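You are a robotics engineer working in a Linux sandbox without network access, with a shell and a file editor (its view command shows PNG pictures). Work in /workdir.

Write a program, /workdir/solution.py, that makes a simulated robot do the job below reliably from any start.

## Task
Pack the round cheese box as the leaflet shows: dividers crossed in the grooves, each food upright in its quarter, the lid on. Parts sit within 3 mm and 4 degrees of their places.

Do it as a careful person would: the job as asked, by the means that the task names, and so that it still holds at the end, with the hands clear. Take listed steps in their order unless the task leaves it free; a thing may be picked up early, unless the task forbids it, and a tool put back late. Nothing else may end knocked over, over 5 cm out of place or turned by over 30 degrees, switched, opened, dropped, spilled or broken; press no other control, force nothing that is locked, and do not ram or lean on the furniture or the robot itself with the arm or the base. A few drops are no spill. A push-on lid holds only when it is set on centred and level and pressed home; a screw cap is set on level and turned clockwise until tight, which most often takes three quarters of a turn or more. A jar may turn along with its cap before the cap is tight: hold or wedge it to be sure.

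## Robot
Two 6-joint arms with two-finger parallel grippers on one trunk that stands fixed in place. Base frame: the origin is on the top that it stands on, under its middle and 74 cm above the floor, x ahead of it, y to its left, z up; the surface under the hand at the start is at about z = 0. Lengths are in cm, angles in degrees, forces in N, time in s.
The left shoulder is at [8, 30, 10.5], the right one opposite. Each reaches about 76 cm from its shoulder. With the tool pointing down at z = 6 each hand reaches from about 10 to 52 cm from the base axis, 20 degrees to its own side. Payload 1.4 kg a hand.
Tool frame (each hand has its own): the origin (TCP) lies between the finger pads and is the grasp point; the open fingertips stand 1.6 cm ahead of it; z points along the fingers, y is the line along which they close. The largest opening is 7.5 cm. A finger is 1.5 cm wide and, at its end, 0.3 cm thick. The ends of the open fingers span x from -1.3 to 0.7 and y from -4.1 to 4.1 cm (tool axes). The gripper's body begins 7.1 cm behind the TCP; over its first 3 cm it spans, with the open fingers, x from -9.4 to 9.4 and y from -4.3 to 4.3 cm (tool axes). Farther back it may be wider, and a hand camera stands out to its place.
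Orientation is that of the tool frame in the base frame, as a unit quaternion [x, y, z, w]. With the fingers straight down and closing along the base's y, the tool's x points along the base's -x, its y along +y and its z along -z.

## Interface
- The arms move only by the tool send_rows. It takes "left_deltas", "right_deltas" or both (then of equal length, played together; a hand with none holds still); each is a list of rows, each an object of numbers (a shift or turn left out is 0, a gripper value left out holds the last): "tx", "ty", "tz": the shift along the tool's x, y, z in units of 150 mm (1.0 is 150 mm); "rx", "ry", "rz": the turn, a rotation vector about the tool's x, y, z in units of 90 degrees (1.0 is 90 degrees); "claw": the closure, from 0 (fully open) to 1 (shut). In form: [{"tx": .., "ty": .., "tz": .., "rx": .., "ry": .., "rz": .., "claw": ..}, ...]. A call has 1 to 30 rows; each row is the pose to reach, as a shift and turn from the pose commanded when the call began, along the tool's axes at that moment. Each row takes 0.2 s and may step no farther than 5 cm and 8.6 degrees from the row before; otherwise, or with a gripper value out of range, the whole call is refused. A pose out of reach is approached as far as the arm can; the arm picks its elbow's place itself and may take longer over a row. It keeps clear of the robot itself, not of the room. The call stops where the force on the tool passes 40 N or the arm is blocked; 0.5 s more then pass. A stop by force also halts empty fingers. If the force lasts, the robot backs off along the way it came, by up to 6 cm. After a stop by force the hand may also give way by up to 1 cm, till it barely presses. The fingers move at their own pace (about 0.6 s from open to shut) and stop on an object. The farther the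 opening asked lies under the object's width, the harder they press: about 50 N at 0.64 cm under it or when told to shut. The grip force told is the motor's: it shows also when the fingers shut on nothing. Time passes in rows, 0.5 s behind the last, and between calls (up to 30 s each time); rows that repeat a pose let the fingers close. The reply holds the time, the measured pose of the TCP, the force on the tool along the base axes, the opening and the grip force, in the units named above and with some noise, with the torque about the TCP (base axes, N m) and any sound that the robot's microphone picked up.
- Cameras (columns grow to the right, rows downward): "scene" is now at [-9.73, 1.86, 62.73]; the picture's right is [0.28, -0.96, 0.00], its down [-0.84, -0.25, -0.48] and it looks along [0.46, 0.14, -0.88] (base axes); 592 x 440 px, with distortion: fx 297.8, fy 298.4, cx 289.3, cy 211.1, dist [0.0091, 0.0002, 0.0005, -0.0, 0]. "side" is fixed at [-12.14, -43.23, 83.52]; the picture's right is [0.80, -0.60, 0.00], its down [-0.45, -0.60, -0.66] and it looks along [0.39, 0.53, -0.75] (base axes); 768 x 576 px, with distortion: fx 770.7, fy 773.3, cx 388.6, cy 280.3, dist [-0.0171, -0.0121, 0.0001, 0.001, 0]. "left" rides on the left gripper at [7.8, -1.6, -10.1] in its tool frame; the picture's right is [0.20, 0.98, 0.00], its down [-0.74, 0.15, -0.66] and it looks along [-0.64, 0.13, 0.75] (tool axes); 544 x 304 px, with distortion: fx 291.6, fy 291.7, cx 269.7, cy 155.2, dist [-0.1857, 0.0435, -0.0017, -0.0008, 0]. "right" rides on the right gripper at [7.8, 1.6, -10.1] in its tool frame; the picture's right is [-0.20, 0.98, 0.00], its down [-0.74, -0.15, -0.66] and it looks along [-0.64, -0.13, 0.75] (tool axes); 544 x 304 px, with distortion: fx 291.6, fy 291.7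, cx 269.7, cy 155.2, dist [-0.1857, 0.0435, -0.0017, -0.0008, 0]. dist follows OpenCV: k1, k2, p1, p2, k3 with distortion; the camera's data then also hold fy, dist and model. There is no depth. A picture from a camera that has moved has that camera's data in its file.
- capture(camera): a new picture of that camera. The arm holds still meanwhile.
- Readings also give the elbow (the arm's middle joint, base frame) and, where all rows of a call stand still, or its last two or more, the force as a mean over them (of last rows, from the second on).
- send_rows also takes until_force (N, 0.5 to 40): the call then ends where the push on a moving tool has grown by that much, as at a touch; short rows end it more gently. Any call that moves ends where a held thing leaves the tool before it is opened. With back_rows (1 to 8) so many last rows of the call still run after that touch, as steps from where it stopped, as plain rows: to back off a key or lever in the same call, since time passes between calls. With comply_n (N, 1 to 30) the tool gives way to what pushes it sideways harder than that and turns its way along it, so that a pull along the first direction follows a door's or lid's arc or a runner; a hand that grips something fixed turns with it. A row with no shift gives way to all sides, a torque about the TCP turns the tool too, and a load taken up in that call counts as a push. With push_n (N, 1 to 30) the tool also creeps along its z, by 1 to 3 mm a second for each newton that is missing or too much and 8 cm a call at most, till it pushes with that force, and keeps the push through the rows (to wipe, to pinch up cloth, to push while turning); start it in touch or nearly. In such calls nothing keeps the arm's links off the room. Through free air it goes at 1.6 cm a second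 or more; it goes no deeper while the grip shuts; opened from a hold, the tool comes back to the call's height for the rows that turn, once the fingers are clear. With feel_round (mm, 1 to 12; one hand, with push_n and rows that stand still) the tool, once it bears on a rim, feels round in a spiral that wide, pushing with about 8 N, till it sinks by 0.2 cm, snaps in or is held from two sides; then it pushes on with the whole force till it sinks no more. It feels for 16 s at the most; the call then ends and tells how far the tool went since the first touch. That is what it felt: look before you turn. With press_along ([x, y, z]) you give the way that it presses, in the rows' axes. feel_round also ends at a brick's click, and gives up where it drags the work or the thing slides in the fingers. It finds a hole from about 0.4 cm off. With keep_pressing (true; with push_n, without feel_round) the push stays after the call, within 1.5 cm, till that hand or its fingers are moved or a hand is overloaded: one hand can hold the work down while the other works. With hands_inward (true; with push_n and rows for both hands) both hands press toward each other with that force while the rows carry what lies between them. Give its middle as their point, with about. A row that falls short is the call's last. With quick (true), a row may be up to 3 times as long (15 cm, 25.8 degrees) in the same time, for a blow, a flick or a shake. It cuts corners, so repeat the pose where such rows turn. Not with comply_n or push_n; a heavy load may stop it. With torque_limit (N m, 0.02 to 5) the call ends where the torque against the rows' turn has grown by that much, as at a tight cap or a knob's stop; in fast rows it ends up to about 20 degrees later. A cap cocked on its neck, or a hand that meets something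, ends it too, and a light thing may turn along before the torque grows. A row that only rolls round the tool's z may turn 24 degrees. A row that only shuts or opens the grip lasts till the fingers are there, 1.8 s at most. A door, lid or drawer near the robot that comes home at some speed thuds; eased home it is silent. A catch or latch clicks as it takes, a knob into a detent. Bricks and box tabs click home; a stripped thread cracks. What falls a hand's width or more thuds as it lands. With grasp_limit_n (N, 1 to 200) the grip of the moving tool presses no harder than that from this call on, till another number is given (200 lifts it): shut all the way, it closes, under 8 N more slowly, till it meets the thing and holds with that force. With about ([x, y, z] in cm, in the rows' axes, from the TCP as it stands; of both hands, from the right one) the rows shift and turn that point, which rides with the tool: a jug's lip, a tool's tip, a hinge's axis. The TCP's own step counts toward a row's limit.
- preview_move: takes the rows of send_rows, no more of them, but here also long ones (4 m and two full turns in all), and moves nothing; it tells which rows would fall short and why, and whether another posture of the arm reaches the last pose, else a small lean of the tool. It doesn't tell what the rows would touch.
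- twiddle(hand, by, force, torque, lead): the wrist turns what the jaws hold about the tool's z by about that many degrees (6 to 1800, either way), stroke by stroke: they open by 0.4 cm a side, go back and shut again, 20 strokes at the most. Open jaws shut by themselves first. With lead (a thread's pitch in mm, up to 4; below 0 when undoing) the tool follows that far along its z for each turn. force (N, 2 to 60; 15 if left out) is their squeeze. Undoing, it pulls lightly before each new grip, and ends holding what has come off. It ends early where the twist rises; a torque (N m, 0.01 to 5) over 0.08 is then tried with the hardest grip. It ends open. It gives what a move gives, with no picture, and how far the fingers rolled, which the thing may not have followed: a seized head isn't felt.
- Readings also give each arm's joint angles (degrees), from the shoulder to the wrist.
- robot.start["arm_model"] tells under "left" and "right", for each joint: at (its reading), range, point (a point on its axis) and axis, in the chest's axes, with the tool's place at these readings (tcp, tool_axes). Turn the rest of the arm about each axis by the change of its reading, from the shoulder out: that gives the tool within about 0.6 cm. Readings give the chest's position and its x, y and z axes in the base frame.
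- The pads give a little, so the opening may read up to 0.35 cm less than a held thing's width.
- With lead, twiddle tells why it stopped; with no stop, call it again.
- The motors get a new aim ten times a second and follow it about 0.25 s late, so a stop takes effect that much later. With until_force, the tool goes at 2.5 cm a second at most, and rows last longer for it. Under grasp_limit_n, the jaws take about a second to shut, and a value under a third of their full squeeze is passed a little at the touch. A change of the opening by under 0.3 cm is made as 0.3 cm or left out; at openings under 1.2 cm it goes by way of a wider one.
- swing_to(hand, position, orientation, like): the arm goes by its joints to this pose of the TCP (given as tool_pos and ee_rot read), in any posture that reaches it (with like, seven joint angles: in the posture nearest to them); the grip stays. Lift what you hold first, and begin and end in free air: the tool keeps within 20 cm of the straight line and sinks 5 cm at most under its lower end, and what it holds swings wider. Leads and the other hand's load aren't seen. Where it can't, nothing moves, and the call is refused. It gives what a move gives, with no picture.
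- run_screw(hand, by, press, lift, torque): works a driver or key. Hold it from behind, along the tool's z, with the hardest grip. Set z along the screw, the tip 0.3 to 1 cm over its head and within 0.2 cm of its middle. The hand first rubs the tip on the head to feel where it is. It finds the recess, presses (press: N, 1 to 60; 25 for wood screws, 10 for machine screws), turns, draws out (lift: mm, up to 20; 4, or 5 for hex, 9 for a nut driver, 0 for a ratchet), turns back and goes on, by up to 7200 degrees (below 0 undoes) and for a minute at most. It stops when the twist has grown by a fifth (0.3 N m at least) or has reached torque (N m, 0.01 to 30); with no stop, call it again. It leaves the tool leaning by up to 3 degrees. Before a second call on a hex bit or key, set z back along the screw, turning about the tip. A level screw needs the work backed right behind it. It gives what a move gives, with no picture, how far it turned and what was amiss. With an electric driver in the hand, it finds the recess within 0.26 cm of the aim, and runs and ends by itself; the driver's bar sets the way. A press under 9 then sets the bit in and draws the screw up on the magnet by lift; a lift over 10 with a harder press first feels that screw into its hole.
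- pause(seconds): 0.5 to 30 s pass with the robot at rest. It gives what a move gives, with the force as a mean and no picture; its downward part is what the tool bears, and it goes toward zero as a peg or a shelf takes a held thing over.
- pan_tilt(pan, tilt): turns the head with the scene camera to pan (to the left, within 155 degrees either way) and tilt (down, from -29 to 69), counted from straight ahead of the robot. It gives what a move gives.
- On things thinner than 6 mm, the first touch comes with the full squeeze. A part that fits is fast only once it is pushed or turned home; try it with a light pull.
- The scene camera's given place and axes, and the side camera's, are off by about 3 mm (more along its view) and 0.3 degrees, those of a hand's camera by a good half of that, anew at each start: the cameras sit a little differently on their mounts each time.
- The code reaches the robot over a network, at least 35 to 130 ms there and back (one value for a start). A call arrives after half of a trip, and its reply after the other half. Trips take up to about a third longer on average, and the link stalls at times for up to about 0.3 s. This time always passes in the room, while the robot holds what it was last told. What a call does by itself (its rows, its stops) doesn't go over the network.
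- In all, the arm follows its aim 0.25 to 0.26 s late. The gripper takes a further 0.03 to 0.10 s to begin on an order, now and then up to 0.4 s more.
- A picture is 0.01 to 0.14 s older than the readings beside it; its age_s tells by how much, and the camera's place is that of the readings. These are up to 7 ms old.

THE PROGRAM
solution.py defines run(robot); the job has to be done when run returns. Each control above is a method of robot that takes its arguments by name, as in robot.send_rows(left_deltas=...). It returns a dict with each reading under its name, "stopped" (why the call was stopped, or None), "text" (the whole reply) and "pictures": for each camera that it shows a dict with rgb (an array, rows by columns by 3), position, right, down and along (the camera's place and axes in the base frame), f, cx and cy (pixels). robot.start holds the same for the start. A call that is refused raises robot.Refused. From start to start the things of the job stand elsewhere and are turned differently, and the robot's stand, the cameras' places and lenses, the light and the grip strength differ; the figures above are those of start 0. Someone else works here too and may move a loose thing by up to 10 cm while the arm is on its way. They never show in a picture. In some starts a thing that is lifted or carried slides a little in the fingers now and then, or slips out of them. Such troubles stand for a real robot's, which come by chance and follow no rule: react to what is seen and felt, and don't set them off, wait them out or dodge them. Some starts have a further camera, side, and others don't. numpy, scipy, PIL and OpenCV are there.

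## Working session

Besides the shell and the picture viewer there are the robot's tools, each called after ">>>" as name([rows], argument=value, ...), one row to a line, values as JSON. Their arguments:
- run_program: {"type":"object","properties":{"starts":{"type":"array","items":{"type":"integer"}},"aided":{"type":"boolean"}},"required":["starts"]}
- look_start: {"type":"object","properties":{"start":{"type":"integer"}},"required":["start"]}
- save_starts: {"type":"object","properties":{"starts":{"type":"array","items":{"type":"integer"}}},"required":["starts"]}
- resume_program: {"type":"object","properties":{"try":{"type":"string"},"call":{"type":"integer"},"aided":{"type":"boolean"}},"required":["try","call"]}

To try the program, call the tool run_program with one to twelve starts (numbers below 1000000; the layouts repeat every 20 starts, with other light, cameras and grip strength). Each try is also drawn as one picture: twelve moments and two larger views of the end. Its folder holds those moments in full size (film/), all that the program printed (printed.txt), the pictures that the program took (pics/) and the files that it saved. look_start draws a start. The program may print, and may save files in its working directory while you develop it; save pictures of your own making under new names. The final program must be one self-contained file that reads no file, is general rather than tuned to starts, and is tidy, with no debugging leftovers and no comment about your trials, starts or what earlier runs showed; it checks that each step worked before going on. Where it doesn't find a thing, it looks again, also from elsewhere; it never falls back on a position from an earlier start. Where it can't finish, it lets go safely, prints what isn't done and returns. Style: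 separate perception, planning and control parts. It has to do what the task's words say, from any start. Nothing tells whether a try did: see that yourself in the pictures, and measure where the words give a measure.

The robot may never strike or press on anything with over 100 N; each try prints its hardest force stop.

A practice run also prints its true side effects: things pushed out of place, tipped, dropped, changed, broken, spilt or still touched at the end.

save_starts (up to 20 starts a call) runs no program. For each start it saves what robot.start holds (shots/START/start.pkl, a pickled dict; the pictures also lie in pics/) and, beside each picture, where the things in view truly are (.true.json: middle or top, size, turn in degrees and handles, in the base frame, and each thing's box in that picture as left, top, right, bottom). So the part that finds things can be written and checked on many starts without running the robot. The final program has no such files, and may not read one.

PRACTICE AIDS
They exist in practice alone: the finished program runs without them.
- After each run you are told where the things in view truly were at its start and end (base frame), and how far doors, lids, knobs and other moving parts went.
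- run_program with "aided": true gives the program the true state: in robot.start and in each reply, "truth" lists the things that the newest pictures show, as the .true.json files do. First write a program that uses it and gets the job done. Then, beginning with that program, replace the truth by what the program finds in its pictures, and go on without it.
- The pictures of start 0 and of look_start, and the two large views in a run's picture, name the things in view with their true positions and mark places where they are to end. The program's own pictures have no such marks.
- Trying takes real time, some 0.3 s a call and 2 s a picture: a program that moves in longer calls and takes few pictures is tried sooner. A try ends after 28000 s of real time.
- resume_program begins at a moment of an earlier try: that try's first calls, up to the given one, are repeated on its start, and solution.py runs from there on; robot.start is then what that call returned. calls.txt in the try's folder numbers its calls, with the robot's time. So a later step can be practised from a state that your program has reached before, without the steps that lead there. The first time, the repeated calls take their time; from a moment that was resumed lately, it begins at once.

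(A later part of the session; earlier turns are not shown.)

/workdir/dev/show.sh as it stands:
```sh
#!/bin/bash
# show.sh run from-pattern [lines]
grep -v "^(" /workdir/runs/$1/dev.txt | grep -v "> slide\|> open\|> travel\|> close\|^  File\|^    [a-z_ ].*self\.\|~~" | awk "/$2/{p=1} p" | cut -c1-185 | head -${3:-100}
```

>>> run_program(starts=[120,121,122,123,124,125,126,127,128,129,130,131], aided=true)

```text
start 120: the program ran to its end; ended at 381 s after 192 calls; force stops 0; side effects: none; picture: runs/018_start120/film.png
truly, at the start (base frame, cm): round cheese box middle [28.3, 14.6, 2.8], turned -62.0 degrees; notched divider middle [35.5, -11.7, 2.6], turned -90.0 degrees; notched divider middle [40.0, -11.7, 2.6], turned -90.0 degrees; waxed cheddar truckle middle [19.3, -16.6, 2.3], turned -90.0 degrees; cracker stack middle [19.3, -6.6, 2.5], turned -90.0 degrees; herb goat cheese middle [28.0, -16.6, 2.2], turned -90.0 degrees; fig chutney jar middle [28.0, -6.6, 2.6], turned -90.0 degrees; round box lid middle [29.3, 42.5, 2.4], turned -91.0 degrees; lid tray middle [29.3, 42.5, 0.6], turned -91.0 degrees; picnic cheese box leaflet middle [56.8, 14.6, 13.3], turned -93.0 degrees; picnic tray middle [28.8, -11.6, 1.0], turned -90.0 degrees
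truly, at the end (base frame, cm): round cheese box middle [28.2, 14.7, 2.8], turned -62.0 degrees; notched divider middle [28.2, 14.7, 2.7], turned -62.0 degrees; notched divider middle [28.2, 14.7, 2.7], turned -152.0 degrees; waxed cheddar truckle middle [32.5, 13.3, 2.4], turned -33.0 degrees; cracker stack middle [29.6, 19.1, 2.6], turned -130.0 degrees; herb goat cheese middle [23.8, 16.1, 2.3], turned -42.0 degrees; fig chutney jar middle [26.9, 10.4, 2.7], turned -63.0 degrees; round box lid middle [28.2, 14.7, 6.4], turned -154.0 degrees; green napkin middle [17.9, 84.6, 2.0], its own corners [[8.5, 80.9, 0.1], [13.8, 91.7, 0.1], [15.7, 88.2, 2.9], [27.3, 74.1, 0.1]], 25% lying open; picnic tray middle [28.8, -11.6, 1.0], turned -90.0 degrees
A 0.00/0.00/0.0 B 0.00/0.00/0.0 ch 0.15/0.00/0.0 cr 0.03/0.00/0.0 go 0.07/0.00/0.0 ja 0.09/0.01/0.0 li 0.15/0.03/0.5 t381 cpu44 pics69 calls192

start 121: the program ran to its end; ended at 694 s after 415 calls; force stops 0; side effects: none; picture: runs/018_start121/film.png
truly, at the start (base frame, cm): round cheese box middle [31.4, 9.9, 2.8], turned -83.0 degrees; notched divider middle [39.0, -14.5, 2.6], turned -74.0 degrees; notched divider middle [43.3, -13.3, 2.6], turned -74.0 degrees; waxed cheddar truckle middle [24.9, -23.9, 2.3], turned -74.0 degrees; cracker stack middle [22.1, -14.3, 2.5], turned -74.0 degrees; herb goat cheese middle [33.2, -21.4, 2.2], turned -74.0 degrees; fig chutney jar middle [30.4, -11.8, 2.6], turned -74.0 degrees; round box lid middle [34.7, 37.0, 2.4], turned -89.0 degrees; lid tray middle [34.7, 37.0, 0.6], turned -89.0 degrees; picnic tray middle [32.6, -16.4, 1.0], turned -74.0 degrees; picnic cheese box leaflet middle [61.4, 10.8, 13.3], turned -93.0 degrees
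truly, at the end (base frame, cm): round cheese box middle [34.8, 8.8, 2.8], turned -82.0 degrees; notched divider middle [34.9, 8.6, 2.7], turned -82.0 degrees; notched divider middle [35.0, 3.4, 6.2], turned -9.0 degrees; waxed cheddar truckle middle [24.9, -23.9, 2.3], turned -74.0 degrees; cracker stack middle [22.1, -14.3, 2.5], turned -74.0 degrees; herb goat cheese middle [33.2, -21.4, 2.2], turned -74.0 degrees; fig chutney jar middle [30.4, -11.8, 2.6], turned -74.0 degrees; round box lid middle [34.7, 37.0, 2.4], turned -89.0 degrees; picnic tray middle [32.6, -16.4, 1.0], turned -74.0 degrees; green napkin middle [22.9, 79.6, 2.0], its own corners [[13.5, 75.9, 0.1], [18.8, 86.7, 0.1], [20.7, 83.2, 2.9], [32.3, 69.1, 0.1]], 25% lying open
Setback: the right hand was stopped: out of reach
Setback: the right hand was stopped: out of reach
Setback: the right hand was stopped: out of reach
Setback: the right hand was stopped: out of reach
Setback: the right hand was stopped: out of reach
Setback: the right hand was stopped: out of reach
Setback: the right hand was stopped: out of reach
Setback: the right hand was stopped: out of reach
Setback: the divider with its notch down did not go into its grooves
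Setback: the divider with its notch down did not go into its grooves
Setback: the right hand was stopped: out of reach
Setback: the divider with its notch down did not go into its grooves
Setback: the divider with its notch down can't be brought to its place
Setback: the divider with its notch down can't be brought to its place
Not done: divider with its notch down, cheddar, crackers, goat cheese, jar, lid
A 0.00/-0.00/0.0 t694 cpu68 pics129 calls415

start 122: the program ran to its end; ended at 422 s after 220 calls; force stops 0; side effects: none; picture: runs/018_start122/film.png
truly, at the start (base frame, cm): round cheese box middle [27.7, 15.6, 2.8], turned -87.0 degrees; notched divider middle [35.5, -12.6, 2.6], turned -89.0 degrees; notched divider middle [40.0, -12.5, 2.6], turned -89.0 degrees; waxed cheddar truckle middle [19.4, -17.8, 2.3], turned -89.0 degrees; cracker stack middle [19.3, -7.8, 2.5], turned -89.0 degrees; herb goat cheese middle [28.1, -17.7, 2.2], turned -89.0 degrees; fig chutney jar middle [28.0, -7.7, 2.6], turned -89.0 degrees; round box lid middle [28.6, 40.5, 2.4], turned -93.0 degrees; lid tray middle [28.6, 40.5, 0.6], turned -93.0 degrees; picnic cheese box leaflet middle [54.8, 13.1, 13.3], turned -91.0 degrees; picnic tray middle [28.8, -12.6, 1.0], turned -89.0 degrees
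truly, at the end (base frame, cm): round cheese box middle [27.7, 15.6, 2.8], turned -87.0 degrees; notched divider middle [27.7, 15.6, 2.7], turned -87.0 degrees; notched divider middle [27.8, 15.6, 2.7], turned 3.0 degrees; waxed cheddar truckle middle [31.0, 12.5, 2.4], turned -54.0 degrees; cracker stack middle [30.8, 18.9, 2.6], turned 28.0 degrees; herb goat cheese middle [24.3, 18.6, 2.3], turned -31.0 degrees; fig chutney jar middle [24.7, 12.2, 2.7], turned -88.0 degrees; round box lid middle [27.7, 15.7, 6.4], turned -151.0 degrees; green napkin middle [17.9, 84.6, 2.0], its own corners [[8.5, 80.9, 0.1], [13.8, 91.7, 0.1], [15.7, 88.2, 2.9], [27.3, 74.1, 0.1]], 25% lying open; picnic tray middle [28.8, -12.6, 1.0], turned -89.0 degrees
A 0.00/-0.00/0.0 B 0.00/0.00/0.0 ch 0.18/-0.00/0.0 cr 0.05/0.00/0.0 go 0.13/0.00/0.0 ja 0.13/0.01/0.0 ch 0.12/0.00/0.0 li 0.18/-0.02/0.2 t422 cpu53 pics79 calls220

start 123: the program ran to its end; ended at 477 s after 237 calls; force stops 0; side effects: none; picture: runs/018_start123/film.png
truly, at the start (base frame, cm): round cheese box middle [30.7, 10.2, 2.8], turned -94.0 degrees; notched divider middle [39.7, -17.1, 2.6], turned -91.0 degrees; notched divider middle [44.2, -17.2, 2.6], turned -91.0 degrees; waxed cheddar truckle middle [23.4, -21.8, 2.3], turned -91.0 degrees; cracker stack middle [23.6, -11.8, 2.5], turned -91.0 degrees; herb goat cheese middle [32.1, -22.0, 2.2], turned -91.0 degrees; fig chutney jar middle [32.3, -12.0, 2.6], turned -91.0 degrees; round box lid middle [33.1, 34.8, 2.4], turned -88.0 degrees; lid tray middle [33.1, 34.8, 0.6], turned -88.0 degrees; picnic tray middle [33.0, -17.0, 1.0], turned -91.0 degrees; picnic cheese box leaflet middle [59.8, 11.6, 13.3], turned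 -90.0 degrees
truly, at the end (base frame, cm): round cheese box middle [30.8, 10.2, 2.8], turned -94.0 degrees; notched divider middle [30.8, 10.2, 2.7], turned -94.0 degrees; notched divider middle [30.9, 10.2, 2.7], turned 176.0 degrees; waxed cheddar truckle middle [33.9, 6.8, 2.4], turned -22.0 degrees; cracker stack middle [34.3, 13.1, 2.6], turned 15.0 degrees; herb goat cheese middle [27.9, 13.5, 2.3], turned -30.0 degrees; fig chutney jar middle [27.4, 7.2, 2.7], turned -118.0 degrees; round box lid middle [30.8, 10.4, 6.4], turned -139.0 degrees; picnic tray middle [33.0, -17.0, 1.0], turned -91.0 degrees; green napkin middle [22.9, 79.6, 2.0], its own corners [[13.5, 75.9, 0.1], [18.8, 86.7, 0.1], [20.7, 83.2, 2.9], [32.3, 69.1, 0.1]], 25% lying open
Setback: the right hand was stopped: stopped in row 9 (right hand): the held thing left the tool; the commanded pose is now the measured one
A 0.00/-0.00/0.0 B 0.00/-0.00/0.0 ch 0.13/0.01/0.0 cr 0.05/0.00/0.0 go 0.09/0.00/0.0 ja 0.03/0.00/0.0 li 0.27/-0.01/0.3 t477 cpu56 pics82 calls237

start 124: the program ran to its end; ended at 475 s after 239 calls; force stops 0; side effects: none; picture: runs/018_start124/film.png
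truly, at the start (base frame, cm): round cheese box middle [27.4, 16.6, 2.8], turned -97.0 degrees; notched divider middle [34.2, -12.2, 2.6], turned -93.0 degrees; notched divider middle [38.7, -12.4, 2.6], turned -93.0 degrees; waxed cheddar truckle middle [17.7, -16.4, 2.3], turned -93.0 degrees; cracker stack middle [18.2, -6.5, 2.5], turned -93.0 degrees; herb goat cheese middle [26.4, -16.9, 2.2], turned -93.0 degrees; fig chutney jar middle [26.9, -6.9, 2.6], turned -93.0 degrees; round box lid middle [28.0, 41.8, 2.4], turned -89.0 degrees; lid tray middle [28.0, 41.8, 0.6], turned -89.0 degrees; picnic cheese box leaflet middle [55.9, 14.3, 13.3], turned -92.0 degrees; picnic tray middle [27.5, -11.9, 1.0], turned -93.0 degrees
truly, at the end (base frame, cm): round cheese box middle [27.6, 16.4, 2.8], turned -96.0 degrees; notched divider middle [27.7, 16.4, 2.7], turned -96.0 degrees; notched divider middle [27.7, 16.4, 2.7], turned -6.0 degrees; waxed cheddar truckle middle [30.5, 12.9, 2.4], turned -65.0 degrees; cracker stack middle [31.2, 19.3, 2.6], turned 12.0 degrees; herb goat cheese middle [24.8, 20.1, 2.3], turned -80.0 degrees; fig chutney jar middle [24.0, 13.5, 2.7], turned -97.0 degrees; round box lid middle [27.5, 16.5, 6.4], turned -146.0 degrees; green napkin middle [17.9, 84.6, 2.0], its own corners [[8.5, 80.9, 0.1], [13.8, 91.7, 0.1], [15.7, 88.2, 2.9], [27.3, 74.1, 0.1]], 25% lying open; picnic tray middle [27.4, -11.9, 1.0], turned -93.0 degrees
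A 0.00/0.00/0.0 B 0.00/-0.00/0.0 ch 0.11/0.00/0.0 cr 0.03/0.00/0.0 go 0.03/0.00/0.0 ja 0.24/0.01/0.0 ja 0.04/0.01/0.0 li 0.23/-0.01/0.2 t475 cpu54 pics79 calls239

start 125: the program ran to its end; ended at 429 s after 217 calls; force stops 0; side effects: none; picture: runs/018_start125/film.png
truly, at the start (base frame, cm): round cheese box middle [33.3, 9.4, 2.8], turned -100.0 degrees; notched divider middle [40.2, -14.5, 2.6], turned -85.0 degrees; notched divider middle [44.6, -14.1, 2.6], turned -85.0 degrees; waxed cheddar truckle middle [24.4, -20.8, 2.3], turned -85.0 degrees; cracker stack middle [23.6, -10.8, 2.5], turned -85.0 degrees; herb goat cheese middle [33.1, -20.1, 2.2], turned -85.0 degrees; fig chutney jar middle [32.3, -10.1, 2.6], turned -85.0 degrees; round box lid middle [33.3, 36.2, 2.4], turned -95.0 degrees; lid tray middle [33.3, 36.2, 0.6], turned -95.0 degrees; picnic tray middle [33.5, -15.0, 1.0], turned -85.0 degrees; picnic cheese box leaflet middle [61.9, 10.2, 13.3], turned -91.0 degrees
truly, at the end (base frame, cm): round cheese box middle [33.4, 9.4, 2.8], turned -100.0 degrees; notched divider middle [33.4, 9.5, 2.7], turned -100.0 degrees; notched divider middle [33.4, 9.4, 2.7], turned 170.0 degrees; waxed cheddar truckle middle [35.9, 5.7, 2.4], turned -88.0 degrees; cracker stack middle [37.2, 12.1, 2.6], turned 18.0 degrees; herb goat cheese middle [30.8, 13.2, 2.3], turned -28.0 degrees; fig chutney jar middle [29.6, 6.9, 2.7], turned -85.0 degrees; round box lid middle [33.3, 9.4, 6.4], turned -152.0 degrees; green napkin middle [22.9, 79.6, 2.0], its own corners [[13.5, 75.9, 0.1], [18.8, 86.7, 0.1], [20.7, 83.2, 2.9], [32.3, 69.1, 0.1]], 25% lying open; picnic tray middle [33.5, -15.0, 1.0], turned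 -85.0 degrees
Setback: the right hand was stopped: stopped in row 8 (right hand): the held thing left the tool; the commanded pose is now the measured one
A 0.00/0.00/0.0 B 0.00/0.00/0.0 ch 0.16/-0.00/0.0 cr 0.05/0.01/0.0 go 0.11/0.00/0.0 ja 0.11/0.01/0.0 li 0.20/0.01/0.4 t429 cpu53 pics78 calls217

start 126: the program ran to its end; ended at 388 s after 196 calls; force stops 0; side effects: none; picture: runs/018_start126/film.png
truly, at the start (base frame, cm): round cheese box middle [30.4, 9.6, 2.8], turned -90.0 degrees; notched divider middle [39.9, -16.2, 2.6], turned -90.0 degrees; notched divider middle [44.4, -16.2, 2.6], turned -90.0 degrees; waxed cheddar truckle middle [23.7, -21.4, 2.3], turned -90.0 degrees; cracker stack middle [23.6, -11.4, 2.5], turned -90.0 degrees; herb goat cheese middle [32.4, -21.3, 2.2], turned -90.0 degrees; fig chutney jar middle [32.3, -11.3, 2.6], turned -90.0 degrees; round box lid middle [33.1, 34.3, 2.4], turned -84.0 degrees; lid tray middle [33.1, 34.3, 0.6], turned -84.0 degrees; picnic tray middle [33.2, -16.3, 1.0], turned -90.0 degrees; picnic cheese box leaflet middle [60.6, 10.1, 13.3], turned -93.0 degrees
truly, at the end (base frame, cm): round cheese box middle [30.4, 9.7, 2.8], turned -90.0 degrees; notched divider middle [30.4, 9.7, 2.7], turned -90.0 degrees; notched divider middle [30.4, 9.7, 2.7], turned -179.0 degrees; waxed cheddar truckle middle [33.6, 6.5, 2.4], turned -84.0 degrees; cracker stack middle [33.7, 13.0, 2.6], turned 23.0 degrees; herb goat cheese middle [27.2, 12.9, 2.3], turned -23.0 degrees; fig chutney jar middle [27.3, 6.5, 2.7], turned -80.0 degrees; round box lid middle [30.5, 9.7, 6.4], turned -129.0 degrees; picnic tray middle [33.2, -16.3, 1.0], turned -89.0 degrees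; green napkin middle [22.9, 79.6, 2.0], its own corners [[13.5, 75.9, 0.1], [18.8, 86.7, 0.1], [20.7, 83.2, 2.9], [32.3, 69.1, 0.1]], 25% lying open
A 0.00/-0.00/0.0 B 0.00/-0.00/0.0 ch 0.09/0.00/0.0 cr 0.10/0.00/0.0 go 0.08/0.00/0.0 ja 0.15/0.01/0.0 li 0.06/0.01/0.5 t387 cpu47 pics69 calls196

start 127: the program ran to its end; ended at 328 s after 177 calls; force stops 0; side effects: none; picture: runs/018_start127/film.png
truly, at the start (base frame, cm): round cheese box middle [27.7, 30.7, 2.8], turned -101.0 degrees; notched divider middle [34.2, 6.4, 2.6], turned -92.0 degrees; notched divider middle [38.7, 6.3, 2.6], turned -92.0 degrees; waxed cheddar truckle middle [17.9, 1.9, 2.3], turned -92.0 degrees; cracker stack middle [18.1, 11.9, 2.5], turned -92.0 degrees; herb goat cheese middle [26.5, 1.6, 2.2], turned -92.0 degrees; fig chutney jar middle [26.8, 11.6, 2.6], turned -92.0 degrees; round box lid middle [29.0, 54.7, 2.4], turned -86.0 degrees; picnic cheese box leaflet middle [54.7, 27.9, 13.3], turned -91.0 degrees; picnic tray middle [27.5, 6.6, 1.0], turned -92.0 degrees; lid tray middle [29.0, 54.7, 0.6], turned -86.0 degrees
truly, at the end (base frame, cm): round cheese box middle [27.8, 30.7, 2.8], turned -101.0 degrees; notched divider middle [27.7, 30.7, 2.7], turned 79.0 degrees; notched divider middle [27.7, 30.6, 2.7], turned -11.0 degrees; waxed cheddar truckle middle [30.2, 26.9, 2.4], turned -78.0 degrees; cracker stack middle [31.5, 33.2, 2.6], turned -1.0 degrees; herb goat cheese middle [25.2, 34.5, 2.3], turned -94.0 degrees; fig chutney jar middle [24.0, 28.1, 2.7], turned -20.0 degrees; round box lid middle [27.8, 30.7, 6.4], turned -128.0 degrees; lid tray middle [29.0, 54.7, 0.6], turned -86.0 degrees; green napkin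 middle [17.9, 99.6, 2.0], its own corners [[8.5, 95.9, 0.1], [13.8, 106.7, 0.1], [15.7, 103.2, 2.9], [27.3, 89.1, 0.1]], 25% lying open
A 0.00/-0.00/0.0 B 0.00/-0.00/0.0 ch 0.16/0.00/0.0 cr 0.03/0.00/0.0 go 0.05/0.00/0.0 ja 0.09/0.00/0.0 li 0.02/-0.06/0.3 t328 cpu41 pics69 calls177

start 128: the program ran to its end; ended at 381 s after 196 calls; force stops 0; side effects: none; picture: runs/018_start128/film.png
truly, at the start (base frame, cm): round cheese box middle [30.8, 10.0, 2.8], turned -81.0 degrees; notched divider middle [39.5, -17.8, 2.6], turned -92.0 degrees; notched divider middle [44.0, -18.0, 2.6], turned -92.0 degrees; waxed cheddar truckle middle [23.1, -22.1, 2.3], turned -92.0 degrees; cracker stack middle [23.5, -12.1, 2.5], turned -92.0 degrees; herb goat cheese middle [31.8, -22.5, 2.2], turned -92.0 degrees; fig chutney jar middle [32.2, -12.5, 2.6], turned -92.0 degrees; round box lid middle [33.3, 36.3, 2.4], turned -100.0 degrees; lid tray middle [33.3, 36.3, 0.6], turned -100.0 degrees; picnic tray middle [32.8, -17.5, 1.0], turned -92.0 degrees; picnic cheese box leaflet middle [60.4, 10.6, 13.3], turned -87.0 degrees
truly, at the end (base frame, cm): round cheese box middle [30.8, 10.1, 2.8], turned -80.0 degrees; notched divider middle [30.8, 10.1, 2.7], turned -80.0 degrees; notched divider middle [30.8, 10.1, 2.7], turned -170.0 degrees; waxed cheddar truckle middle [34.5, 7.4, 2.4], turned -77.0 degrees; cracker stack middle [33.5, 13.8, 2.6], turned 29.0 degrees; herb goat cheese middle [27.0, 12.7, 2.3], turned -16.0 degrees; fig chutney jar middle [28.1, 6.5, 2.7], turned -73.0 degrees; round box lid middle [30.8, 10.1, 6.4], turned -144.0 degrees; picnic tray middle [32.8, -17.5, 1.0], turned -92.0 degrees; green napkin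 middle [22.9, 79.6, 2.0], its own corners [[13.5, 75.9, 0.1], [18.8, 86.7, 0.1], [20.7, 83.2, 2.9], [32.3, 69.1, 0.1]], 25% lying open
A 0.00/0.00/0.0 B 0.00/-0.00/0.0 ch 0.09/0.00/0.0 cr 0.01/0.00/0.0 go 0.12/0.00/0.0 ja 0.14/0.01/0.0 li 0.09/0.07/0.5 t381 cpu44 pics69 calls196

start 129: the program ran to its end; ended at 391 s after 206 calls; force stops 0; side effects: none; picture: runs/018_start129/film.png
truly, at the start (base frame, cm): round cheese box middle [31.6, 11.7, 2.8], turned -99.0 degrees; notched divider middle [40.0, -18.6, 2.6], turned -99.0 degrees; notched divider middle [44.5, -19.2, 2.6], turned -99.0 degrees; waxed cheddar truckle middle [23.3, -21.1, 2.3], turned -99.0 degrees; cracker stack middle [24.7, -11.2, 2.5], turned -99.0 degrees; herb goat cheese middle [31.9, -22.4, 2.2], turned -99.0 degrees; fig chutney jar middle [33.3, -12.5, 2.6], turned -99.0 degrees; round box lid middle [33.9, 35.0, 2.4], turned -89.0 degrees; lid tray middle [33.9, 35.0, 0.6], turned -89.0 degrees; picnic tray middle [33.4, -17.6, 1.0], turned -99.0 degrees; picnic cheese box leaflet middle [59.1, 10.0, 13.3], turned -90.0 degrees
truly, at the end (base frame, cm): round cheese box middle [31.6, 11.8, 2.8], turned -99.0 degrees; notched divider middle [31.6, 11.8, 2.7], turned -99.0 degrees; notched divider middle [31.6, 11.8, 2.7], turned 171.0 degrees; waxed cheddar truckle middle [34.3, 8.0, 2.4], turned -28.0 degrees; cracker stack middle [35.3, 14.5, 2.6], turned 2.0 degrees; herb goat cheese middle [28.9, 15.4, 2.3], turned -41.0 degrees; fig chutney jar middle [28.0, 9.0, 2.7], turned -98.0 degrees; round box lid middle [31.6, 11.8, 6.4], turned -136.0 degrees; picnic tray middle [33.4, -17.6, 1.0], turned -99.0 degrees; green napkin middle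 [22.9, 79.6, 2.0], its own corners [[13.5, 75.9, 0.1], [18.8, 86.7, 0.1], [20.7, 83.2, 2.9], [32.3, 69.1, 0.1]], 25% lying open
A 0.00/0.00/0.0 B 0.00/0.00/0.0 ch 0.05/-0.00/0.0 cr 0.03/0.00/0.0 go 0.04/0.00/0.0 ja 0.12/0.01/0.0 li 0.17/-0.01/0.4 t391 cpu44 pics69 calls206

start 130: the program ran to its end; ended at 443 s after 231 calls; force stops 0; side effects: none; picture: runs/018_start130/film.png
truly, at the start (base frame, cm): round cheese box middle [30.4, 10.7, 2.8], turned -68.0 degrees; notched divider middle [39.8, -17.1, 2.6], turned -97.0 degrees; notched divider middle [44.2, -17.7, 2.6], turned -97.0 degrees; waxed cheddar truckle middle [23.1, -20.1, 2.3], turned -97.0 degrees; cracker stack middle [24.3, -10.2, 2.5], turned -97.0 degrees; herb goat cheese middle [31.7, -21.2, 2.2], turned -97.0 degrees; fig chutney jar middle [32.9, -11.3, 2.6], turned -97.0 degrees; round box lid middle [34.3, 36.8, 2.4], turned -93.0 degrees; lid tray middle [34.3, 36.8, 0.6], turned -93.0 degrees; picnic tray middle [33.1, -16.3, 1.0], turned -97.0 degrees; picnic cheese box leaflet middle [60.9, 9.7, 13.3], turned -88.0 degrees
truly, at the end (base frame, cm): round cheese box middle [30.4, 10.9, 2.8], turned -69.0 degrees; notched divider middle [30.4, 11.0, 2.7], turned -69.0 degrees; notched divider middle [30.4, 10.9, 2.7], turned -159.0 degrees; waxed cheddar truckle middle [34.6, 9.1, 2.4], turned -77.0 degrees; cracker stack middle [32.2, 15.2, 2.6], turned -144.0 degrees; herb goat cheese middle [26.3, 12.7, 2.3], turned -16.0 degrees; fig chutney jar middle [28.5, 6.8, 2.7], turned -65.0 degrees; round box lid middle [30.3, 11.0, 6.4], turned -147.0 degrees; picnic tray middle [33.1, -16.3, 1.0], turned -97.0 degrees; green napkin middle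 [22.9, 79.6, 2.0], its own corners [[13.5, 75.9, 0.1], [18.8, 86.7, 0.1], [20.7, 83.2, 2.9], [32.3, 69.1, 0.1]], 25% lying open
A 0.00/-0.00/0.0 B 0.00/-0.00/0.0 ch 0.18/-0.00/0.0 cr 0.00/0.00/0.0 go 0.12/0.01/0.0 ja 0.08/0.01/0.0 ch 0.06/0.00/0.0 li 0.24/-0.02/0.4 t443 cpu54 pics79 calls231

start 131: the program ran to its end; ended at 428 s after 229 calls; force stops 0; side effects: none; picture: runs/018_start131/film.png
truly, at the start (base frame, cm): round cheese box middle [27.5, 17.1, 2.8], turned -94.0 degrees; notched divider middle [35.0, -10.9, 2.6], turned -88.0 degrees; notched divider middle [39.5, -10.7, 2.6], turned -88.0 degrees; waxed cheddar truckle middle [19.0, -16.6, 2.3], turned -88.0 degrees; cracker stack middle [18.6, -6.6, 2.5], turned -88.0 degrees; herb goat cheese middle [27.7, -16.2, 2.2], turned -88.0 degrees; fig chutney jar middle [27.3, -6.2, 2.6], turned -88.0 degrees; round box lid middle [28.0, 39.9, 2.4], turned -87.0 degrees; lid tray middle [28.0, 39.9, 0.6], turned -87.0 degrees; picnic cheese box leaflet middle [55.3, 16.1, 13.3], turned -86.0 degrees; picnic tray middle [28.3, -11.2, 1.0], turned -88.0 degrees
truly, at the end (base frame, cm): round cheese box middle [27.5, 17.2, 2.8], turned -94.0 degrees; notched divider middle [27.5, 17.2, 2.7], turned -94.0 degrees; notched divider middle [27.5, 17.2, 2.7], turned -4.0 degrees; waxed cheddar truckle middle [30.5, 13.8, 2.4], turned -58.0 degrees; cracker stack middle [30.9, 20.1, 2.6], turned 23.0 degrees; herb goat cheese middle [24.4, 20.5, 2.3], turned -43.0 degrees; fig chutney jar middle [24.0, 14.2, 2.7], turned -97.0 degrees; round box lid middle [27.5, 17.2, 6.4], turned -144.0 degrees; green napkin middle [17.9, 84.6, 2.0], its own corners [[8.5, 80.9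, 0.1], [13.8, 91.7, 0.1], [15.7, 88.2, 2.9], [27.3, 74.1, 0.1]], 25% lying open; picnic tray middle [28.2, -11.2, 1.0], turned -88.0 degrees
Setback: the jar is not where it was expected
A 0.00/-0.00/0.0 B 0.00/-0.00/0.0 ch 0.18/-0.00/0.0 cr 0.13/0.00/0.0 go 0.11/0.00/0.0 ja 0.08/0.00/0.0 ch 0.10/0.00/0.0 li 0.14/-0.01/0.4 t428 cpu61 pics87 calls229
```

```bash
cd /workdir/dev; ls ../runs/018_start121 | grep -v "^v[0-9]"; cat ev.py; ./show.sh 018_start121 "> pack B" 48 | cut -c1-260
```

```text
calls.txt
dev.txt
film
film.png
log.pkl
pics
printed.txt
solution.py
"events: things that moved while no hand was near; slides of held things"
import pickle,sys,glob,numpy as np
from scipy.spatial.transform import Rotation as Ro
for f in sorted(sum([glob.glob('/workdir/runs/%s*/log.pkl'%a) for a in sys.argv[1:]],[])):
    log=pickle.load(open(f,'rb'));last={};out=[];hist=[]
    for i,(n,k,o) in enumerate(log):
        if 'left_tool_pos' in o: hist.append((i,np.array([o['left_tool_pos'],o['right_tool_pos']]),o['left_finger_force'],o['right_finger_force']))
        tr=o.get('truth')
        if not tr: continue
        for x in tr['things'] if isinstance(tr,dict) else tr:
            nm=x['name']+(' A' if x.get('tilt',0)<90 else ' B')*(x['name']=='notched divider');c=np.array(x.get('centre',[0,0,0]))
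            if nm in last:
                j,p=last[nm]
                gripped=any(h[0]>=j and ((np.linalg.norm(h[1][0]-p)<7 and h[2]>3) or (np.linalg.norm(h[1][1]-p)<7 and h[3]>3)) for h in hist)
                if np.linalg.norm(c-p)>.45 and (not gripped or 'cheese box' in nm) and not (p[2]<3 and np.linalg.norm(p[:2]-last['round cheese box'][1][:2])<7 and 'cheese box' not in nm): out.append('%s #%d-%d %s->%s'%(nm,j,i,p,c))
            last[nm]=i,c
    print(f.split('/')[3],*out,sep='\n   ')
 > pack B
  > pick B
    #50 t120 r 21 rows   rd [29.92 -29.85 30.10]y-5.1 p50.4 r4.4 F [-0 0 -2] w 7.49 0.0  
   > take B left [-3.52 0.00 3.61]y0.0 p35.0 r0.0  4.823664529979931
     #51 t125 l 21 rows  0.0 rd [21.68 66.26 13.32]y56.7 p20.7 r2.9 F [-2 -4 -2] w 7.49 0.0  
     #52 t130 l 21 rows  0.0 rd [53.42 20.84 11.37]y-34.3 p28.8 r2.5 F [-9 2 -4] w 7.49 0.0  
     #53 t135 l 20 rows  0.0 rd [43.13 -10.09 8.69]y-77.2 p32.4 r4.0 F [-1 1 -0] w 7.49 0.1  
    PIC 19 left #54
      obs B ok n116 q0.79 c0.95 off [-0.04 -0.06 -0.05] [-0.2 0.0 -0.1] est [24.52 9.06 2.60] tilt0.1 yaw9.4 err [0.06 0.03 -0.02] tilt180
     #55 t136 l 3 rows  0.7866666666666666 rd [43.09 -9.95 6.60]y-76.7 p32.2 r3.4 F [0 -1 1] w 1.61 0.0  
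    PIC 20 left #56
      obs B ok n94 q0.76 c0.89 off [-0.39 0.04 -0.02] [-0.1 -0.0 0.0] est [24.13 9.04 2.60] tilt0.1 yaw9.4 err [-0.33 0.00 -0.02] tilt180
    > settle [42.50 -9.27 6.99]y-73.7 p35.0 r0.0 0.15000000000000002
      #57 t138 l 2 rows   rd [43.12 -9.64 6.41]y-76.7 p32.2 r3.4 F [3 -3 0] w 1.61 0.0  
      settled [-0.03 0.01 -0.36] [0.2 0.2 -0.0]
     #58 t140 l 8 rows   rd [43.10 -9.72 3.99]y-76.6 p32.2 r3.5 F [1 -1 0] w 1.61 0.0  
    > settle [42.50 -9.27 3.99]y-73.7 p35.0 r0.0 0.13
      settled [-0.08 -0.05 0.22] [0.1 0.2 -0.1]
     #59 t142 l 7 rows {'grasp_limit_n': 40} 1.0 rd [43.20 -9.81 3.86]y-76.7 p32.5 r3.8 F [0 -1 0] w 0.35 36.6  
     #60 t143 l 1 rows   rd [43.20 -9.81 3.86]y-76.7 p32.5 r3.8 F [1 -1 2] w 0.35 36.6  
   #61 t146 l 10 rows   rd [43.12 -9.69 11.81]y-76.8 p32.4 r3.7 F [-2 2 -1] w 0.35 36.8  
  PIC 21 left #62
    obs B ok n30 q1.00 cnan off [0.19 -0.00 0.30] [0.1 0.8 0.1] est [24.24 9.06 10.61] tilt0.1 yaw9.4 err [-0.11 0.01 0.09] tilt180
  > place_divider B [0.00 0.00 0.00]y180.0 p0.0 r180.0
   > carry B [31.62 10.22 0.50]y-173.1 p-0.0 r179.9 box
     #63 t151 l 21 rows   rd [28.93 9.85 11.88]y2.0 p37.2 r5.5 F [1 -2 1] w 0.35 36.3  
    PIC 22 left #64
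      obs box ok n243 q0.89 c0.80 off [-0.04 0.18 0.20] [0.1 -0.2 -0.2] est [31.62 10.22 2.80] tilt0.0 yaw-83.1 TRUE [31.4 9.9 2.8] yaw-83.0
      obs B ok n30 q0.77 cnan off [0.03 -0.00 0.11] [0.0 0.9 0.0] est [0.28 -0.13 10.52] tilt0.2 yaw89.9 err [0.06 -0.30 0.22] tilt180
   PIC 23 scene #65
     obs box ok n203 q0.66 c0.81 off [0.02 -0.14 -0.08] [-0.0 0.0 -0.5] est [31.61 10.22 2.80] tilt0.0 yaw-83.1 TRUE [31.4 9.9 2.8] yaw-83.0
   > line_up B [0.00 0.00 0.00]y180.0 p0.0 r180.0
     #66 t154 l 5 rows   rd [29.11 10.10 9.05]y2.3 p37.4 r5.4 F [-1 -1 2] w 0.35 36.7  
    PIC 24 left #67
      obs box ok n234 q0.83 c0.75 off [-0.12 0.08 0.07] [0.2 0.0 -0.4] est [31.62 10.22 2.80] tilt0.0 yaw-83.2 TRUE [31.5 10.0 2.8] yaw-83.0
      obs B ok n30 q0.94 cnan off [0.11 0.00 0.16] [0.0 -0.4 0.0] est [0.13 0.06 7.71] tilt0.3 yaw90.0 err [0.01 -0.13 0.21] tilt179
    PIC 25 scene #68
      obs box ok n212 q0.68 c0.82 off [0.01 -0.04 0.01] [-0.0 0.0 -0.4] est [31.62 10.22 2.80] tilt0.1 yaw-83.2 TRUE [31.5 10.0 2.8] yaw-83.0
      obs B out of view
    > settle [28.09 9.79 8.77]y6.8 p35.1 r-0.1 0.07
      #69 t156 l 2 rows   rd [29.07 10.09 9.03]y2.2 p37.4 r5.4 F [-0 -0 2] w 0.35 36.9  
      #70 t157 l 2 rows   rd [29.04 10.06 9.02]y2.2 p37.4 r5.4 F [-0 -2 2] w 0.35 36.7  
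      #71 t158 l 2 rows   rd [29.06 10.11 8.98]y2.3 p37.5 r5.4 F [-0 -1 2] w 0.35 37.0  
      #72 t159 l 2 rows   rd [29.06 10.12 8.96]y2.1 p37.5 r5.4 F [-1 1 2] w 0.35 36.7  
      #73 t160 l 2 rows   rd [29.06 10.14 8.92]y2.1 p37.5 r5.4 F [-1 -1 2] w 0.35 36.4  
      #74 t161 l 2 rows   rd [29.05 10.14 8.92]y2.1 p37.5 r5.4 F [-0 -1 2] w 0.35 37.1  
      #75 t162 l 2 rows   rd [29.04 10.13 8.89]y2.1 p37.4 r5.6 F [-2 2 2] w 0.35 36.7  
      settled [0.04 -0.06 0.05] [0.1 -0.1 -0.1]
```

```bash
cd /workdir; ls; cp -r src src_v4 2>/dev/null; wc -l src/*.py; ls dev; cat dev/show.sh
```

```text
dev
pics
runs
shots
solution.py
src
src_v1
src_v2
src_v3
start0
   129 src/p0_geometry.py
   544 src/p1_models.py
   630 src/p2_perception.py
   264 src/p3_planning.py
   122 src/p4_control.py
   500 src/p5_job.py
  2189 total
build.py
c1.py
common.py
dbg.py
e.py
e1.py
e2.py
e2b.py
e3.py
e4.py
e5.py
e6.py
ed.py
edit1.py
edit10.py
edit2.py
edit3.py
edit4.py
edit5.py
edit6.py
edit7.py
edit8.py
edit9.py
eps.py
epv.py
ev.py
fa.pkl
fb.pkl
fit_004_start1.pkl
fit_004_start14.pkl
fit_004_start3.pkl
fit_all.pkl
fit_all2.pkl
g1.py
g1.txt
g22.txt
harness.py
ims.pkl
j1.py
j2.py
kin.py
l1.py
l2.py
leaf.py
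list.py
m0.png
m1.png
mont.py
mv.py
p6.png
p7.png
per.py
pf.py
r1.py
r2.py
r3.py
r4.py
reach.py
replay.py
rp.py
s1.py
s2.py
s3.py
s4.py
show.sh
sol.py
st.py
t1.py
t2.py
t3.py
t4.py
t4.txt
t5.py
u1.py
u2.py
u3.py
u4.py
w1.py
w2.py
x1.py
x2.py
x3.py
x4.py
x5.py
x6.py
x7.py
x8.py
x9.py
xl.py
z.png
#!/bin/bash
# show.sh run from-pattern [lines]
grep -v "^(" /workdir/runs/$1/dev.txt | grep -v "> slide\|> open\|> travel\|> close\|^  File\|^    [a-z_ ].*self\.\|~~" | awk "/$2/{p=1} p" | cut -c1-185 | head -${3:-100}
```

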